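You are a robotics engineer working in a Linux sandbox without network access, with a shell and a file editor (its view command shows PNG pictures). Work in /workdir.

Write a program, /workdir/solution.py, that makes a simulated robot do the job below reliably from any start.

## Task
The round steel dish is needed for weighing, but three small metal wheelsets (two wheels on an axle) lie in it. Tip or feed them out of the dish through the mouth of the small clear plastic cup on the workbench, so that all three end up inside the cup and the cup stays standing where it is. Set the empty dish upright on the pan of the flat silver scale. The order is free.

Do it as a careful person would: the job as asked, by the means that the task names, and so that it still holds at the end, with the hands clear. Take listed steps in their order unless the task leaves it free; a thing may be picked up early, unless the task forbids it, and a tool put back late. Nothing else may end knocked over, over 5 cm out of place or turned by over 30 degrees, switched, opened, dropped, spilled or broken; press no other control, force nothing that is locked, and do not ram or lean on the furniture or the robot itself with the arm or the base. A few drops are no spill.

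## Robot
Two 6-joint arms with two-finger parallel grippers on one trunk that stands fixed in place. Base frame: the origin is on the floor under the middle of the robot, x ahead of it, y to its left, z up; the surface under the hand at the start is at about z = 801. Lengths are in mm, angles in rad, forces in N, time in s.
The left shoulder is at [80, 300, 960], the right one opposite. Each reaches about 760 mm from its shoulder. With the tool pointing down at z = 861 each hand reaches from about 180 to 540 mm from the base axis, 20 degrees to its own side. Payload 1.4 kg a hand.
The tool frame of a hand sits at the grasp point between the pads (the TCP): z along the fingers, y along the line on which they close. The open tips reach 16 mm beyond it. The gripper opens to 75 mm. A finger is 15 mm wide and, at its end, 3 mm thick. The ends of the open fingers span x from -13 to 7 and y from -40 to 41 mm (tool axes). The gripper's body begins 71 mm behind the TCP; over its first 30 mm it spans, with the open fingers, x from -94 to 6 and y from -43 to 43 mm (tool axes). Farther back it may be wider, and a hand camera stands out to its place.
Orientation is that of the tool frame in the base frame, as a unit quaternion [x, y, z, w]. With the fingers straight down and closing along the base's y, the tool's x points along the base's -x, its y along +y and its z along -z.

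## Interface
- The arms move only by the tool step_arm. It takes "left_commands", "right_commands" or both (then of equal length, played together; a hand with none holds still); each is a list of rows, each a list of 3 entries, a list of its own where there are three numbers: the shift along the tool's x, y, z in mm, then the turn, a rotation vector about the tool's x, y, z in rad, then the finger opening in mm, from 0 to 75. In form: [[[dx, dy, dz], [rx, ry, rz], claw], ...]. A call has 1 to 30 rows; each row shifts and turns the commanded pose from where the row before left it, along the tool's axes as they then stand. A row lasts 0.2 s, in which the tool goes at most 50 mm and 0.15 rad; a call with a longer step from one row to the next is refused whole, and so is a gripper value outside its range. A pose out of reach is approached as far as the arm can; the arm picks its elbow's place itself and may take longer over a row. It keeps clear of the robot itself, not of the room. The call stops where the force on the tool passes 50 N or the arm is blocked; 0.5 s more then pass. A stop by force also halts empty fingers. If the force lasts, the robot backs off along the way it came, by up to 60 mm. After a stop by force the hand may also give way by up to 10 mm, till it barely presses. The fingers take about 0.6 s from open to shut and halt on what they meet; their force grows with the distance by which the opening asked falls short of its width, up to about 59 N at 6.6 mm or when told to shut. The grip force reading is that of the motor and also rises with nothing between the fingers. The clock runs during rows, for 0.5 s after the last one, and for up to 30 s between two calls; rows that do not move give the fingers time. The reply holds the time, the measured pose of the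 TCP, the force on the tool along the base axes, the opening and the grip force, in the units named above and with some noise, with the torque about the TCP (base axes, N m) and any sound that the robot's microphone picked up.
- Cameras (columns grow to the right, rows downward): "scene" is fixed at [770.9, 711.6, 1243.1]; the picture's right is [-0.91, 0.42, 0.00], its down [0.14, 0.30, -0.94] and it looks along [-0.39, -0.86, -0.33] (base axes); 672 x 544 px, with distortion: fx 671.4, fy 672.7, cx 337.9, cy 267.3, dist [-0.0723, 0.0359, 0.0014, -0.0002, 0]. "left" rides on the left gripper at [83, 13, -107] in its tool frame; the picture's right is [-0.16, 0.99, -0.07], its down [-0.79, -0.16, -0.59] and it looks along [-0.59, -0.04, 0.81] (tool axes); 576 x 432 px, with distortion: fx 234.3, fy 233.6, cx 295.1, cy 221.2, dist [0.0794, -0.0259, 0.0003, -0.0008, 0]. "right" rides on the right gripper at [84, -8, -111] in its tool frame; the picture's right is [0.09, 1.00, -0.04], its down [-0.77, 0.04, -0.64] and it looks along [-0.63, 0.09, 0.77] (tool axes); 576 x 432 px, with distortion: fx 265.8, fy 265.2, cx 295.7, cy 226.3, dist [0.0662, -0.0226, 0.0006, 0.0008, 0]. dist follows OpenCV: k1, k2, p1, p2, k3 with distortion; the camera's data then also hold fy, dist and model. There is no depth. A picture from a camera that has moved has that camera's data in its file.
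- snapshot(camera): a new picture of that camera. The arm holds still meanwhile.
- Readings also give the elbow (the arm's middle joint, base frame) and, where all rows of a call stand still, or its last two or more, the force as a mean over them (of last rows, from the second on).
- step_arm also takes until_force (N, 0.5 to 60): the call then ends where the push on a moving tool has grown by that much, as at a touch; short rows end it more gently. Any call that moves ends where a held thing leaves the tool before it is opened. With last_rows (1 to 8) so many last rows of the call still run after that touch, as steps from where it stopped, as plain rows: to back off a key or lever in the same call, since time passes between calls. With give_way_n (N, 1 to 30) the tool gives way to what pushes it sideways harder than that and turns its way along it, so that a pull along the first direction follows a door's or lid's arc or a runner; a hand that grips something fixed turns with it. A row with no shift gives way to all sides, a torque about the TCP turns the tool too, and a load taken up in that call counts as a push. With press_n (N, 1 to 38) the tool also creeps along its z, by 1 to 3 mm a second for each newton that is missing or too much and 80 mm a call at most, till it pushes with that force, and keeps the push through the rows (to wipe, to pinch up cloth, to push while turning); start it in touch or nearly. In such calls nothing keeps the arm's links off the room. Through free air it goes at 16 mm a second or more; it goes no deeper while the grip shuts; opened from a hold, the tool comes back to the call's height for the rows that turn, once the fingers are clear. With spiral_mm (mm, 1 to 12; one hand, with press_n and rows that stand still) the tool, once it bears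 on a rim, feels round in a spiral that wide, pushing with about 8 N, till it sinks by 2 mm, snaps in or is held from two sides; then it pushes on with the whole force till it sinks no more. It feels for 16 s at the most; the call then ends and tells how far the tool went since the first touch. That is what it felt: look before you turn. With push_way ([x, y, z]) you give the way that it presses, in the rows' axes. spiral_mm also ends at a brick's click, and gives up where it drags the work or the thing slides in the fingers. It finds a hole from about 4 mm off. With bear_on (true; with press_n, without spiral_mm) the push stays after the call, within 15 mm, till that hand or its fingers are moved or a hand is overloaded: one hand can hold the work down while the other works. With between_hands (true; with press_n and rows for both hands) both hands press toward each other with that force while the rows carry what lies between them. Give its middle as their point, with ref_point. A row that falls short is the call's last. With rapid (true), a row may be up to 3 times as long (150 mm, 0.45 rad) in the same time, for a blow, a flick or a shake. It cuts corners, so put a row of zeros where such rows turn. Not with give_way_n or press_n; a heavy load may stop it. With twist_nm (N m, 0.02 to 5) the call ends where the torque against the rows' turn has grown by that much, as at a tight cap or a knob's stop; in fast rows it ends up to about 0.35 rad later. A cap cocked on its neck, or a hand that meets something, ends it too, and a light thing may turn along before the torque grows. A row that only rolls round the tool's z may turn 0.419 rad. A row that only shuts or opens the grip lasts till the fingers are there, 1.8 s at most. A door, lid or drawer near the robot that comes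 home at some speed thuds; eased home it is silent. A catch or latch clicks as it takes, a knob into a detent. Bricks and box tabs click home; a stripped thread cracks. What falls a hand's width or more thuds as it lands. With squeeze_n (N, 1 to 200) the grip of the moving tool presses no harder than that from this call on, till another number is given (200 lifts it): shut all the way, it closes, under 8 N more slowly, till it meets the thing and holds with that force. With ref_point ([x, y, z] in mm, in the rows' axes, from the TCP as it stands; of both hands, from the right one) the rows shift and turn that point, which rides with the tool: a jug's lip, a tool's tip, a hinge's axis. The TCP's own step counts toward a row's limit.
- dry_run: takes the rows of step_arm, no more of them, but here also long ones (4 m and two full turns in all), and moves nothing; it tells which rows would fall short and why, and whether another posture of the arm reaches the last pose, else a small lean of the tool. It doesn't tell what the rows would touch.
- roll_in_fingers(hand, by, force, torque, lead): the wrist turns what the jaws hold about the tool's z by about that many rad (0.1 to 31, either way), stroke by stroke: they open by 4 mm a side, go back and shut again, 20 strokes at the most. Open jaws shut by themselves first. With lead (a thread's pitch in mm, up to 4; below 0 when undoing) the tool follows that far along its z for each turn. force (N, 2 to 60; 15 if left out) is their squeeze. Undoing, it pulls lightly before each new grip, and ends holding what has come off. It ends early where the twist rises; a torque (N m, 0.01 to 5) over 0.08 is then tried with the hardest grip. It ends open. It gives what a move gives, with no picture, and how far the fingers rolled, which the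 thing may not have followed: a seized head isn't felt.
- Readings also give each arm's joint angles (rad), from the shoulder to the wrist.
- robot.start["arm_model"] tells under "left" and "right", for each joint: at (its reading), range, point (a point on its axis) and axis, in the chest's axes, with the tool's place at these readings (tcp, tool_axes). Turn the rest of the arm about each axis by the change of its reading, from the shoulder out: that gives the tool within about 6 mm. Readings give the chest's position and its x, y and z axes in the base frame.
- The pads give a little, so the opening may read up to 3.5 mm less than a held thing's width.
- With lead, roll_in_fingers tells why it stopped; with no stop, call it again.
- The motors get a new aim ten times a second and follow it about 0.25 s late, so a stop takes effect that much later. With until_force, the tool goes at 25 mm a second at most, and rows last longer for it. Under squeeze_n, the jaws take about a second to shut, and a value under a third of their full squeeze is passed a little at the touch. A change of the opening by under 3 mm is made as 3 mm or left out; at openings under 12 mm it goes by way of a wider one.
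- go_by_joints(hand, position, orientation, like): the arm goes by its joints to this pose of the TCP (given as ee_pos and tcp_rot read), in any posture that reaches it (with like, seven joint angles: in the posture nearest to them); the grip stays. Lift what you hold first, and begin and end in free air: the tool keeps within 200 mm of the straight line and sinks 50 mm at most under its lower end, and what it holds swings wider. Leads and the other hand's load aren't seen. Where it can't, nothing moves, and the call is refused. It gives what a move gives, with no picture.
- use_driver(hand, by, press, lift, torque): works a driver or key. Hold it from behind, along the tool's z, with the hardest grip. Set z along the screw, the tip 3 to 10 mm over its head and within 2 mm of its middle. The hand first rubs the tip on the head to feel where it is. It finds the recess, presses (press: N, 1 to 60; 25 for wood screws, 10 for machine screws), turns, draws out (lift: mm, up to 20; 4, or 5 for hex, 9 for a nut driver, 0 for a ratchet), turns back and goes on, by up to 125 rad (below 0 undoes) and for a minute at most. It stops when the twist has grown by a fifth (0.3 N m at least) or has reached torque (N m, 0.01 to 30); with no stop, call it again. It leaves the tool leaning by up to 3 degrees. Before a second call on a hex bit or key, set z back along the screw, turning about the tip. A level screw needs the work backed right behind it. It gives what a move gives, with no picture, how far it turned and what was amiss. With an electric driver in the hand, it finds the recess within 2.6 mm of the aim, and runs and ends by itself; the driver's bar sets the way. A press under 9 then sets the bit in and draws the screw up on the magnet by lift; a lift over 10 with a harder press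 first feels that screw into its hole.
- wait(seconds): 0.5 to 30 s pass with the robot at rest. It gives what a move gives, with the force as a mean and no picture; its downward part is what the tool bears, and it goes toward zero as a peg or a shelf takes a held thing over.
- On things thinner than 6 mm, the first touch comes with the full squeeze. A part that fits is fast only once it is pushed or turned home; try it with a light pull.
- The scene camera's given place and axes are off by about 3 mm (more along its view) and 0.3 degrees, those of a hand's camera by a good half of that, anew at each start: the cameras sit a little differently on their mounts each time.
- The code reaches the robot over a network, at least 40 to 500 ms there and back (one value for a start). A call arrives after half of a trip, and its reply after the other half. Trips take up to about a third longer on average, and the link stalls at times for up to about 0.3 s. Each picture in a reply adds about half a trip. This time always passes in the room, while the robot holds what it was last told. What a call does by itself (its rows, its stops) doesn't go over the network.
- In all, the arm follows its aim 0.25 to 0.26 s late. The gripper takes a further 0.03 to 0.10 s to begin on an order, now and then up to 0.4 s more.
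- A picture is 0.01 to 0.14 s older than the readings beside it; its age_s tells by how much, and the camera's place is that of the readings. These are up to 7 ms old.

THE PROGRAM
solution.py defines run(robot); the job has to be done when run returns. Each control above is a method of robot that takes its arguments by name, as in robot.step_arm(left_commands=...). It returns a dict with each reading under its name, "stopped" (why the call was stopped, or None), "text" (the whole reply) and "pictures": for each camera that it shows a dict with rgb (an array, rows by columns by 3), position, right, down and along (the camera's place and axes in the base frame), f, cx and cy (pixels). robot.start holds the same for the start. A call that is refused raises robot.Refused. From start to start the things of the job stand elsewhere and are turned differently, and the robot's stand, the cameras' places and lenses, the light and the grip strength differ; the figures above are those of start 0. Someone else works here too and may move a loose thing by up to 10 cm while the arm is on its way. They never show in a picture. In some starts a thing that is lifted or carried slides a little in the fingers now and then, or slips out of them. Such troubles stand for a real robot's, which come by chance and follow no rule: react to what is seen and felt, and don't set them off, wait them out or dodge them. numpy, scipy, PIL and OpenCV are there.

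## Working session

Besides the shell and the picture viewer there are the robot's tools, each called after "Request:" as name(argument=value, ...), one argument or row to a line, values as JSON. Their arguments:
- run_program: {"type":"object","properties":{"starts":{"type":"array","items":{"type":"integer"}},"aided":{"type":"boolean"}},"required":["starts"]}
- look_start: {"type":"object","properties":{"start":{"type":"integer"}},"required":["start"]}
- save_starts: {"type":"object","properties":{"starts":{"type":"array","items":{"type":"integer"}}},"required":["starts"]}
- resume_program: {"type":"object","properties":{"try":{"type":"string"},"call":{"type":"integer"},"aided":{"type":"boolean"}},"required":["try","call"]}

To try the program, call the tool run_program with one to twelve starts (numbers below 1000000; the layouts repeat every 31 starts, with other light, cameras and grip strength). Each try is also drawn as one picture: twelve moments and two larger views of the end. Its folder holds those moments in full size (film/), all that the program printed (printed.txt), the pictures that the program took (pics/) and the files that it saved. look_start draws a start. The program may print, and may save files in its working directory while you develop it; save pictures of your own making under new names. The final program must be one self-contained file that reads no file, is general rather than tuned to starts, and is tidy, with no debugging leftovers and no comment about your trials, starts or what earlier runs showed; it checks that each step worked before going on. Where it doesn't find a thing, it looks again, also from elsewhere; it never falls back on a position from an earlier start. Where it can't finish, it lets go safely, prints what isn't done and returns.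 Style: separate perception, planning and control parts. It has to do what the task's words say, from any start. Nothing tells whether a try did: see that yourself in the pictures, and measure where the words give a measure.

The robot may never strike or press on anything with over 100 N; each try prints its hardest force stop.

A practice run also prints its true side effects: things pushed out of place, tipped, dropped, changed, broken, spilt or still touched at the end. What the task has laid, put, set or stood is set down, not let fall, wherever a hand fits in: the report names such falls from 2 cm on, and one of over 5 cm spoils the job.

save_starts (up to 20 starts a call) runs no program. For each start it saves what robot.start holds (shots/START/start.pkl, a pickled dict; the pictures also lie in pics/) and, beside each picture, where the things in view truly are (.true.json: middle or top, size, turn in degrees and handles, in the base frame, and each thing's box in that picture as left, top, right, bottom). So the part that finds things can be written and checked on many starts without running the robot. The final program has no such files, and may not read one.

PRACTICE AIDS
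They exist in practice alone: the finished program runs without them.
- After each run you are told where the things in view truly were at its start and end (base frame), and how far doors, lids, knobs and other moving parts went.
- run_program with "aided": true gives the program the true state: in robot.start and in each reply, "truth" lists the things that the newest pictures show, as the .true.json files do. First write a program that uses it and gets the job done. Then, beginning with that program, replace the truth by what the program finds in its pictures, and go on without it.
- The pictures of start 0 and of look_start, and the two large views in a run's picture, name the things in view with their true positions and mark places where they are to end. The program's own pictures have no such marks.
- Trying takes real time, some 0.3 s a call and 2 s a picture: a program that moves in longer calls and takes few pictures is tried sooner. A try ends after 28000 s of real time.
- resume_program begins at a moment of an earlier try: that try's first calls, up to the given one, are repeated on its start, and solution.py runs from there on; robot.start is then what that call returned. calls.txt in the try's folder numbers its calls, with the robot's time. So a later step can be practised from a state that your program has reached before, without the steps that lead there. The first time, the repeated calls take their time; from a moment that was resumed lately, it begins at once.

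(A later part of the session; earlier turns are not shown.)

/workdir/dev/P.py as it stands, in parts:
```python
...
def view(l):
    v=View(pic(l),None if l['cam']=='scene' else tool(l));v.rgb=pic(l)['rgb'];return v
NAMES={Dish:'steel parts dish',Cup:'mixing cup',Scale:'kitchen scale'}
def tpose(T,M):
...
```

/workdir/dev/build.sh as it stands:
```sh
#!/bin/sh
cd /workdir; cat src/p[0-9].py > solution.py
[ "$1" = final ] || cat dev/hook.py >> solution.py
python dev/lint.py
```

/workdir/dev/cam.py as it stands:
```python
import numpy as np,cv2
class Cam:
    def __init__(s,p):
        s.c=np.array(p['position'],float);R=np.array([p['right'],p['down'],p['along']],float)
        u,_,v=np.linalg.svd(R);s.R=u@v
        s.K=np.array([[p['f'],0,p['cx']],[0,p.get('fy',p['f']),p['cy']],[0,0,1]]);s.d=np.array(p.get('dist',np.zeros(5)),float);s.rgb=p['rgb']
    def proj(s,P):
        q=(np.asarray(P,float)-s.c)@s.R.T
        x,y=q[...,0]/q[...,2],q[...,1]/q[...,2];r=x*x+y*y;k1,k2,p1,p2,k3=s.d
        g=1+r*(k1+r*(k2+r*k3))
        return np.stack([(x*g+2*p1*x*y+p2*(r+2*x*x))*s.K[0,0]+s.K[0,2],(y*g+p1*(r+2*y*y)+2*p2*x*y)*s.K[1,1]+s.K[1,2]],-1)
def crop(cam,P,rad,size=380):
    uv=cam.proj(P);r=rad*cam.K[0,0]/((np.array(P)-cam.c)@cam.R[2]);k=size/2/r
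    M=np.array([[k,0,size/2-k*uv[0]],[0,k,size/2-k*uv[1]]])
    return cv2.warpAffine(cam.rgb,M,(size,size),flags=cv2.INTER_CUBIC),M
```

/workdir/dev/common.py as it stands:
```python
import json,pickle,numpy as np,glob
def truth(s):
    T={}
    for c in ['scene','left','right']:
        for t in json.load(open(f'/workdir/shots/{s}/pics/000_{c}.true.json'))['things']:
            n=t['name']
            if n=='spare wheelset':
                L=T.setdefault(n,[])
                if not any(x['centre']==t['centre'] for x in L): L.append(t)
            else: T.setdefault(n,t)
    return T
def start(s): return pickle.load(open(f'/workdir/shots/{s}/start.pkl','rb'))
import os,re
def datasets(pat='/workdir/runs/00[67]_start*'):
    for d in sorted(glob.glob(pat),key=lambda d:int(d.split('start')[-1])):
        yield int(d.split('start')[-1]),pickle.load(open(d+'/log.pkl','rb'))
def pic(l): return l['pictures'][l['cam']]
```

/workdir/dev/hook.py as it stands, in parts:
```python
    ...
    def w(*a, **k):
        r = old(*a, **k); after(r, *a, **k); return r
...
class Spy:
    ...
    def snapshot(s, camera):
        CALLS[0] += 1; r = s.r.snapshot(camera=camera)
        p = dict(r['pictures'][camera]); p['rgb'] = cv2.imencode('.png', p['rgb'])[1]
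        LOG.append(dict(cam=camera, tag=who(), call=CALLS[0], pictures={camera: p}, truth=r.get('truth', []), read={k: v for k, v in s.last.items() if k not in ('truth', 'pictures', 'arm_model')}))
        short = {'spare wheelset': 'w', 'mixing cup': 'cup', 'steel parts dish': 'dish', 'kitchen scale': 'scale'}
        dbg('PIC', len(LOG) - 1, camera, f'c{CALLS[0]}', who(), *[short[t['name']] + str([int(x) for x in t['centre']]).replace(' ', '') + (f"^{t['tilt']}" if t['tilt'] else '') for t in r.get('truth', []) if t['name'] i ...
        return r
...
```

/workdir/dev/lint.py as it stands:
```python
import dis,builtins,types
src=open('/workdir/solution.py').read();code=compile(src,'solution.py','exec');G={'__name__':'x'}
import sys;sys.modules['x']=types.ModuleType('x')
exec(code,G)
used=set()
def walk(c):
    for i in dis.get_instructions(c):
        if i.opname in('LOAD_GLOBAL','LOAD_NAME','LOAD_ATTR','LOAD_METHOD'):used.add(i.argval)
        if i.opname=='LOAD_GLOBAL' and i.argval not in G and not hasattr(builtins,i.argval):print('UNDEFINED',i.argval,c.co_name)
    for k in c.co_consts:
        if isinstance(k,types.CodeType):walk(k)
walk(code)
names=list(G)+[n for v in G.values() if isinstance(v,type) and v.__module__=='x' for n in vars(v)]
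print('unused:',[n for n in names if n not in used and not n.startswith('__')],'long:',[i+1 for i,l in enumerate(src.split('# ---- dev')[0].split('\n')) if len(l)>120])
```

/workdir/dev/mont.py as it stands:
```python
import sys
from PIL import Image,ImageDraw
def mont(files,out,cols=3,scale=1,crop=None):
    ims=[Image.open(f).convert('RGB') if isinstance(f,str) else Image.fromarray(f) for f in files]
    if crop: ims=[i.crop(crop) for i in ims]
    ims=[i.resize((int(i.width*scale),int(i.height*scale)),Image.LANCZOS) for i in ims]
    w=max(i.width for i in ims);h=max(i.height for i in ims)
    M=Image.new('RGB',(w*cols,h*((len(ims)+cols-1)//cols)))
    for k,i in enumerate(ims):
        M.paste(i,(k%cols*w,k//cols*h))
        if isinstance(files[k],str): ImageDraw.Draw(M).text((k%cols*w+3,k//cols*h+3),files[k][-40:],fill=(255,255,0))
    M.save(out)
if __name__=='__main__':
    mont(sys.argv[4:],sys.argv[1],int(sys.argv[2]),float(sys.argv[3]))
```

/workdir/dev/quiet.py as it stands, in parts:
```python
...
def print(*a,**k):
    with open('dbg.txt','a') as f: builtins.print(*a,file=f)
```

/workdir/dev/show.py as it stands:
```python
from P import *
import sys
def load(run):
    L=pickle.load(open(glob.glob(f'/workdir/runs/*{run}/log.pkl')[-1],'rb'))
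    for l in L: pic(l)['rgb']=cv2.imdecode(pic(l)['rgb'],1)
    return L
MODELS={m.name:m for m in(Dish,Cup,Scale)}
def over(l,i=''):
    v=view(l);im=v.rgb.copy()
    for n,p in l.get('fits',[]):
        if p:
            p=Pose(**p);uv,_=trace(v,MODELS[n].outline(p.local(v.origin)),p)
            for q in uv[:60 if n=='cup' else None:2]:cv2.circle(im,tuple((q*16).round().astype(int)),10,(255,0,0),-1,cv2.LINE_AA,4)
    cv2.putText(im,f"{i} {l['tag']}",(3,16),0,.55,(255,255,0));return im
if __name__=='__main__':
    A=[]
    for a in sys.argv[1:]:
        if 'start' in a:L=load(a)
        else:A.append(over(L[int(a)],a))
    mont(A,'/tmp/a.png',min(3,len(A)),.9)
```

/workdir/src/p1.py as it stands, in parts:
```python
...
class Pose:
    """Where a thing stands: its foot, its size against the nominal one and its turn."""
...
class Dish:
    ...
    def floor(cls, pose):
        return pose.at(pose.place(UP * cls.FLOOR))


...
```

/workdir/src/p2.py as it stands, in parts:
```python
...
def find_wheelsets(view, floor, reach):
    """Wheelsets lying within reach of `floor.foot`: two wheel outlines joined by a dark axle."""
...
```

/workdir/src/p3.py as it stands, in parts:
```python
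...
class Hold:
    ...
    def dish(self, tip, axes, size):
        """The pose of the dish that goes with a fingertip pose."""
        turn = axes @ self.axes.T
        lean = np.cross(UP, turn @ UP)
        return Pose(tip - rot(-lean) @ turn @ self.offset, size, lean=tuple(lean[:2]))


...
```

```bash
cd /workdir && python dev/sum.py 024; for s in 156 160 166 175; do echo == $s; grep "PIC" runs/024_start$s/dbg.txt | awk '{n=gsub(/w\[/,"w["); if (n==3) l=$0} END{print l}' | cut -c1-220;  grep "held" runs/024_start$s/dbg.txt | cut -c1-110; done
```

```text
156 : (z2 -10,-4) g10.5 (z1 -6,1) g10.5 (z-1 -6,-0) g10.5 nocarry carry carry {'dish': 0.81, 'cup': 0.71, 'scale': 0.6} 
160 : (z-2 -6,0) g10.4 (z-1 -10,1) g10.4 (z-1 -6,2) g10.4 nocarry carry carry {'dish': 0.74, 'cup': 0.69, 'scale': 0.76} 
166 : (z3 -9,-1) g10.1 (z5 -8,-0) g10.1 (z3 -10,-1) g10.1 nocarry carry carry dish^10@51 dish^13@52 {'dish': 0.8, 'cup': 0.72, 'scale': 0.67} 
175 : (z1 -8,-1) g10.9 (z2 -4,-1) g10.9 (z0 -6,-1) g10.9 nocarry carry carry {'dish': 0.83, 'cup': 0.71, 'scale': 0.6} 
== 156
PIC 56 right c197 view<look_at<inspect w[405,124,843]^133 cup[400,118,860] w[397,110,843]^100 w[393,114,845]^49 dish[515,-173,875] scale[488,-169,843]
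held [513.  281.8 826.8] s1.043 yaw-0 lean[-3.8  3.4] sc0.85 off [-71.2  -5.4  27.9]
held [501.  279.5 832.9] s1.043 yaw-0 lean[-0.8  6.9] sc0.89 off [-71.6  -5.6  28.4]
held [506.8 277.  843.1] s1.043 yaw-0 lean[-1.1  5.7] sc0.88 off [-72.4  -6.   28. ]
held [504.1 277.9 855.8] s1.043 yaw-0 lean[-0.7  4.5] sc0.87 off [-70.8  -6.   27.9]
held [512.4 276.4 871.9] s1.043 yaw-0 lean[-0.9  4.5] sc0.86 off [-72.2  -5.8  27.5]
held [509.1 277.6 883.3] s1.043 yaw-0 lean[-0.5  4.1] sc0.86 off [-71.   -6.1  28.1]
held [509.8 278.1 897.4] s1.043 yaw-0 lean[-0.6  3.8] sc0.87 off [-71.   -6.2  28.2]
held [518.3 210.7 908. ] s1.043 yaw-0 lean[-0.7  4.7] sc0.86 off [-72.4  -5.1  27.7]
held [523.7 143.5 908.5] s1.043 yaw-0 lean[-1.2  3.6] sc0.80 off [-70.   -6.4  27.8]
held [530.2 108.4 908. ] s1.043 yaw-0 lean[-0.7  3.8] sc0.75 off [-70.   -5.9  28. ]
held [535.6  84.  829.6] s1.043 yaw-0 lean[5.2 0.3] sc0.89 off [-70.8   5.1  28.2]
held [527.1  81.9 834.8] s1.043 yaw-0 lean[0.9 2.6] sc0.89 off [-70.3   4.8  28. ]
held [523.4  81.4 841.3] s1.043 yaw-0 lean[0.2 3.2] sc0.89 off [-70.3   5.3  28. ]
held [534.1  89.1 853.2] s1.043 yaw-0 lean[1.8 0.9] sc0.86 off [-70.6   5.3  27.8]
held [530.5  86.3 864. ] s1.043 yaw-0 lean[1.4 1.5] sc0.86 off [-70.6   5.2  28.5]
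held [532.2  87.7 880.8] s1.043 yaw-0 lean[1.9 0.9] sc0.87 off [-70.2   5.1  27.9]
held [532.3  87.6 895.4] s1.043 yaw-0 lean[2.  0.9] sc0.88 off [-70.3   4.7  28.4]
held [532.5  87.5 910.8] s1.043 yaw0 lean[1.6 1. ] sc0.86 off [-69.9   4.8  27.9]
held [522.9  18.8 903.3] s1.043 yaw-0 lean[1.7 1.6] sc0.85 off [-70.    5.1  28.3]
held [516.9 -50.6 908.7] s1.043 yaw-0 lean[1.9 1. ] sc0.83 off [-69.8   5.4  28.1]
held [ 512.7 -121.1  909.9] s1.043 yaw-0 lean[5.1 0.6] sc0.81 off [-68.6   5.3  27.8]
held [ 510.7 -174.5  909.5] s1.043 yaw-0 lean[4.6 1.6] sc0.81 off [-67.7   5.3  26.8]
== 160
PIC 57 right c196 view<look_at<inspect w[424,58,829]^44 cup[425,67,846] w[415,65,834]^59 w[431,68,829]^3 dish[539,-273,860] scale[520,-270,829]
held [553.5 162.2 837.6] s1.027 yaw-0 lean[-3.6 -7.5] sc0.88 off [-70.9  -2.5  27.2]
held [542.5 163.3 841.3] s1.027 yaw-0 lean[-1.1 -4.9] sc0.88 off [-69.5  -2.5  27. ]
held [541.9 163.9 847.5] s1.027 yaw-0 lean[-1.  -4.5] sc0.88 off [-70.3  -2.5  27.4]
held [551.7 160.7 861. ] s1.027 yaw-0 lean[-1.8 -6.8] sc0.88 off [-71.   -2.7  26.3]
held [548.1 161.6 874.4] s1.027 yaw-0 lean[-1.7 -6.7] sc0.87 off [-70.2  -2.5  27.6]
held [550.8 161.  888.3] s1.027 yaw-0 lean[-1.8 -6.7] sc0.88 off [-69.7  -2.6  26.7]
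held [548.8 160.3 900.7] s1.027 yaw-0 lean[-1.  -7.8] sc0.85 off [-68.8  -1.2  28.4]
held [553.7  94.7 904.4] s1.027 yaw-0 lean[-2.2 -5.8] sc0.86 off [-70.   -3.   26.9]
held [562.4  89.4 814.6] s1.027 yaw0 lean[1.6 1.8] sc0.90 off [-67.7   6.   29.5]
held [556.   88.  818.7] s1.027 yaw0 lean[-1.8  3.4] sc0.92 off [-68.3   5.6  29.4]
held [552.2  89.2 821. ] s1.027 yaw0 lean[-2.8  3.5] sc0.91 off [-68.9   5.5  29.9]
held [555.1  91.7 828.9] s1.027 yaw0 lean[-1.1  2.4] sc0.92 off [-68.7   6.2  29.8]
held [556.8  93.3 840.6] s1.027 yaw-0 lean[-0.8  2.1] sc0.91 off [-68.6   5.8  29.7]
held [557.8  95.2 860.6] s1.027 yaw-0 lean[-0.2  0.5] sc0.92 off [-67.2   4.6  31.1]
held [558.8  95.3 874.9] s1.027 yaw-0 lean[-0.7  2.6] sc0.91 off [-68.8   6.3  29.5]
held [558.3  94.  883.8] s1.027 yaw0 lean[-0.6  2.6] sc0.90 off [-68.8   5.8  30.2]
held [555.   24.9 893.4] s1.027 yaw-0 lean[-0.4  0.3] sc0.87 off [-67.4   5.   31.7]
held [554.  -48.  891.9] s1.027 yaw-0 lean[-0.7  0.9] sc0.84 off [-68.    5.1  32.8]
held [ 548.9 -117.9  892. ] s1.027 yaw-0 lean[-0.2  1.5] sc0.79 off [-67.5   4.9  32.6]
held [ 547.5 -188.9  894.6] s1.027 yaw-0 lean[-0.3  2.6] sc0.77 off [-69.7   5.6  31.8]
held [ 545.8 -254.7  891.5] s1.027 yaw-0 lean[0.9 1.4] sc0.73 off [-71.2   5.7  33. ]
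held [ 535.9 -271.2  892.8] s1.027 yaw-0 lean[1.1 1.6] sc0.71 off [-70.5   5.5  32.4]
== 166
PIC 58 right c193 view<look_at<inspect w[488,109,824]^161 cup[481,105,841] w[481,110,824]^38 w[474,101,824]^124 dish[520,-174,855] scale[492,-172,824]
held [474.6 222.9 815.2] s1.019 yaw-0 lean[ 0.2 -3.5] sc0.80 off [-67.3   3.6  25.9]
held [467.8 228.9 821.4] s1.019 yaw-0 lean[-1.7  0.8] sc0.81 off [-68.    3.4  26.1]
held [470.4 228.4 830.6] s1.019 yaw-0 lean[-1.8  0.3] sc0.80 off [-67.6   3.6  26.1]
held [475.7 227.5 843.1] s1.019 yaw-0 lean[-2.3 -1.2] sc0.80 off [-68.1   3.6  26.3]
held [476.7 226.8 857.4] s1.019 yaw-0 lean[-2.5 -1.8] sc0.82 off [-68.    3.7  26.1]
held [477.  226.4 871.9] s1.019 yaw-0 lean[-2.4 -1.1] sc0.83 off [-68.2   3.7  25.6]
held [477.3 225.7 888.5] s1.019 yaw-0 lean[-2.5 -1.7] sc0.80 off [-68.5   3.5  25.7]
held [413.8 216.5 883.1] s1.019 yaw-0 lean[-2.8 -1. ] sc0.76 off [-67.6   3.6  25.6]
held [424.6 221.7 821.7] s1.019 yaw0 lean[ 2.4 -0.7] sc0.93 off [-69.8   3.   25.9]
held [420.2 221.7 827.6] s1.019 yaw0 lean[-2.3 -0. ] sc0.93 off [-70.1   2.7  26.1]
held [416.6 217.  832.6] s1.019 yaw-0 lean[-3.4  0.8] sc0.93 off [-69.8   2.8  25.8]
held [423.9 225.6 847.3] s1.019 yaw0 lean[-1.5 -0.8] sc0.93 off [-70.5   2.7  26.3]
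held [422.9 225.  856.9] s1.019 yaw-0 lean[-1.5 -0.7] sc0.93 off [-70.3   3.   26.6]
held [422.4 225.  863.9] s1.019 yaw0 lean[-1.8 -0.6] sc0.96 off [-70.8   2.1  26.6]
held [423.2 226.5 873.5] s1.019 yaw0 lean[-1.5 -0.5] sc0.93 off [-71.2   2.5  26.9]
held [421.5 224.6 889. ] s1.019 yaw0 lean[-1.4 -0.5] sc0.92 off [-69.8   2.3  28.7]
held [493.  232.2 895. ] s1.019 yaw0 lean[ 7.3 -7.4] sc0.86 off [-70.9   6.6  29.8]
held [547.1 208.2 886.2] s1.019 yaw-0 lean[ 6.9 -8.7] sc0.89 off [-68.4   2.   26.7]
held [593.9 166.5 911.1] s1.019 yaw-0 lean[  7.9 -12.7] sc0.85 off [-71.2   2.9  27.5]
held [600.6  91.4 885.2] s1.019 yaw0 lean[ 1.4 -4.7] sc0.89 off [-69.7   2.3  26.4]
held [589.5  30.  900.1] s1.019 yaw0 lean[-0.3 -1.6] sc0.85 off [-70.1   2.7  27. ]
held [562.9 -32.7 898.9] s1.019 yaw-0 lean[-0.9 -0.9] sc0.79 off [-70.   3.  27.]
held [534.5 -99.5 903.3] s1.019 yaw-0 lean[-0.8  0.8] sc0.82 off [-65.7   1.8  23. ]
held [ 520.  -165.9  895.1] s1.019 yaw-0 lean[ 1.4 -1.8] sc0.73 off [-68.3   2.8  25.7]
== 175
PIC 60 right c204 view<look_at<inspect w[484,-22,854]^85 cup[483,-31,871] w[478,-30,854]^29 w[485,-42,860]^73 dish[503,-247,886] scale[474,-240,854]
held [515.4 166.8 848.4] s1.050 yaw-0 lean[-1.  -4.1] sc0.84 off [-69.4   3.8  29.2]
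held [508.7 171.9 852.6] s1.050 yaw-0 lean[-1.6 -0. ] sc0.86 off [-69.7   3.6  29. ]
held [510.6 173.4 860.9] s1.050 yaw-0 lean[-1.7  0.1] sc0.89 off [-69.9   3.7  28.7]
held [518.7 170.5 876.3] s1.050 yaw-0 lean[-2.4 -2.6] sc0.87 off [-69.2   3.4  29.3]
held [516.7 170.2 889.8] s1.050 yaw-0 lean[-2.3 -1.9] sc0.89 off [-70.2   3.9  29.3]
held [517.3 170.8 902.8] s1.050 yaw-0 lean[-2.3 -1.8] sc0.87 off [-69.5   3.9  29.1]
held [517.9 170.  918. ] s1.050 yaw-0 lean[-2.9 -2.8] sc0.85 off [-70.5   3.6  29.8]
held [526.8 106.8 924.8] s1.050 yaw-0 lean[-2.2 -2.2] sc0.85 off [-69.1   3.8  29.3]
held [531.  100.5 837.4] s1.050 yaw-0 lean[-0.4  1.3] sc0.71 off [-69.2   0.9  24.2]
held [528.3  97.2 841.3] s1.050 yaw0 lean[-1.7  3.5] sc0.74 off [-69.4   0.8  24. ]
held [526.1  98.7 845.5] s1.050 yaw-0 lean[-2.5  4.9] sc0.71 off [-69.3   0.6  24.1]
held [532.1 105.1 852.5] s1.050 yaw0 lean[-1.1  3.3] sc0.69 off [-69.5   0.7  24.1]
held [530.1 103.6 869.1] s1.050 yaw-0 lean[-0.5  2.8] sc0.65 off [-68.9   1.2  24.5]
held [538.7 104.2 882.5] s1.050 yaw-0 lean[0.9 1. ] sc0.74 off [-73.7   4.1  29.4]
held [524.8  97.4 890.6] s1.050 yaw-0 lean[-1.9  4.7] sc0.67 off [-69.2   2.8  26.1]
held [527.9 101.8 891.2] s1.050 yaw-0 lean[-1.7  4. ] sc0.72 off [-69.    1.8  25.2]
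held [523.   99.  891.5] s1.050 yaw-0 lean[-3.7  5.1] sc0.69 off [-68.6  -0.2  23.6]
held [534.5 101.2 894. ] s1.050 yaw-0 lean[-0.8  2.5] sc0.73 off [-69.4   2.3  26. ]
held [530.  106.6 919.4] s1.050 yaw-0 lean[-0.4  1.5] sc0.74 off [-69.   -1.5  24.1]
held [578.3  54.3 901.2] s1.050 yaw-0 lean[-0.2  1.8] sc0.71 off [-67.6  -0.8  23.5]
held [603.7  -6.5 903.9] s1.050 yaw0 lean[-1.5  3.7] sc0.72 off [-68.7  -0.8  23.7]
held [606.6 -61.  912.4] s1.050 yaw0 lean[-0.2  3.4] sc0.67 off [-65.6  -2.2  21.7]
held [ 584.3 -118.3  919.8] s1.050 yaw-0 lean[0.1 2.7] sc0.62 off [-64.7  -2.   21.9]
held [ 546.4 -175.5  912.8] s1.050 yaw-0 lean[-1.2  2.3] sc0.62 off [-66.9  -0.7  23.6]
held [ 508.  -236.   918.1] s1.050 yaw-0 lean[0.7 2.2] sc0.58 off [-66.2  -0.9  22.7]
held [ 496.4 -252.1  915.2] s1.050 yaw-0 lean[1.2 2.8] sc0.59 off [-67.6  -0.7  23.9]
```

```bash
cd /workdir/dev && cat P.py | head -50; cat > empty.py <<'EOF'
from show import *
import sys
from multiprocessing import Pool
def one(d):
    try: L=load(d.split('/')[-1])
    except Exception as e: return []
    out=[]
    for i,l in enumerate(L):
        if 'inspect' not in l['tag']: continue
        for n,p in l.get('fits',[]):
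            if n=='dish' and p:
                T=l['truth']; dish=[t for t in T if t['name']=='steel parts dish']
                if not dish: continue
                k=sum(np.hypot(*np.subtract(t['centre'],dish[0]['centre'])[:2])<72 for t in T if t['name']=='spare wheelset')
                f=find_wheelsets(view(l),Dish.floor(Pose(**p)),Dish.FLOOR_RADIUS-2)
                out.append((d.split('/')[-1],i,k,[round(w.score*1000) for w in f[:4]]))
    return out
if __name__=='__main__':
    ds=sorted(d for d in glob.glob('/workdir/runs/0*') if int(d.split('/')[-1][:3])>=13)
    with Pool(2) as p: R=sum(p.map(one,ds),[])
    e=sorted([(r[3][0] if r[3] else 0,r[0],r[1]) for r in R if r[2]==0])[::-1]
    print(len(e),e[:15])
    f=sorted([(r[3][0] if r[3] else 0,r[0],r[1]) for r in R if r[2]==1])
    print(len(f),f[:15])
EOF
time python empty.py
```

```text
from common import *
from mont import mont
from cam import crop,Cam
from cal import size,tool
import time
for f in('p0','p1','p2'):
    if os.path.exists(f'/workdir/src/{f}.py'): exec(compile(open(f'/workdir/src/{f}.py').read(),f'/workdir/src/{f}.py','exec'))
np.set_printoptions(precision=1,suppress=True,linewidth=170)
def view(l):
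    v=View(pic(l),None if l['cam']=='scene' else tool(l));v.rgb=pic(l)['rgb'];return v
NAMES={Dish:'steel parts dish',Cup:'mixing cup',Scale:'kitchen scale'}
def tpose(T,M):
    t=T[NAMES[M]];return Pose(np.array([*t['centre'][:2],T['mixing cup']['foot_top_z'][0]]),size(T),np.radians(t['yaw']+90) if M is Scale else 0.)
def draw(v,M,pose,px=330,text=''):
    o=M.outline(pose.local(v.origin));uv,_=trace(v,o,pose)
    c=(uv.max(0)+uv.min(0))/2;r=min((uv.max(0)-uv.min(0)).max()*.62,400);k=px/2/r
    A=np.array([[k,0,px/2-k*c[0]],[0,k,px/2-k*c[1]]]);im=cv2.warpAffine(v.rgb,A,(px,px),flags=cv2.INTER_CUBIC)
    for p in uv*k+A[:,2]:cv2.circle(im,tuple((p*16).round().astype(int)),14,(255,0,0),-1,cv2.LINE_AA,4)
    cv2.putText(im,text,(3,14),0,.45,(255,255,0));return im
134 [(41, '016_start32', 60), (38, '024_start156', 41), (38, '019_start124', 34), (37, '017_start100', 35), (34, '018_start100', 25), (34, '014_start17', 20), (32, '015_start20', 41), (31, '017_start100', 24), (30, '019_start136', 26), (28, '019_start130', 36), (27, '015_start12', 24), (27, '014_start13', 21), (26, '021_start141', 24), (26, '019_start130', 48), (26, '017_start123', 25)]
52 [(34, '016_start32', 36), (43, '019_start130', 17), (44, '017_start120', 17), (45, '017_start104', 17), (45, '018_start100', 17), (45, '024_start166', 16), (48, '017_start100', 16), (49, '014_start13', 14), (50, '014_start13', 12), (50, '017_start123', 16), (51, '022_start153', 16), (54, '021_start141', 16), (54, '021_start146', 16), (56, '017_start119', 16), (57, '021_start138', 16)]
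real	1m13.881s
user	2m21.443s
sys	0m2.569s
```

```bash
cd /workdir && dev/build.sh && tail -4 solution.py
```

```text
unused: ['sys'] long: []
    t = time.process_time()
    try: _run(Spy(robot))
    except Exception: dbg(traceback.format_exc()); raise
    finally: pickle.dump(LOG, open('log.pkl', 'wb')); dbg('cpu', time.process_time() - t)
```

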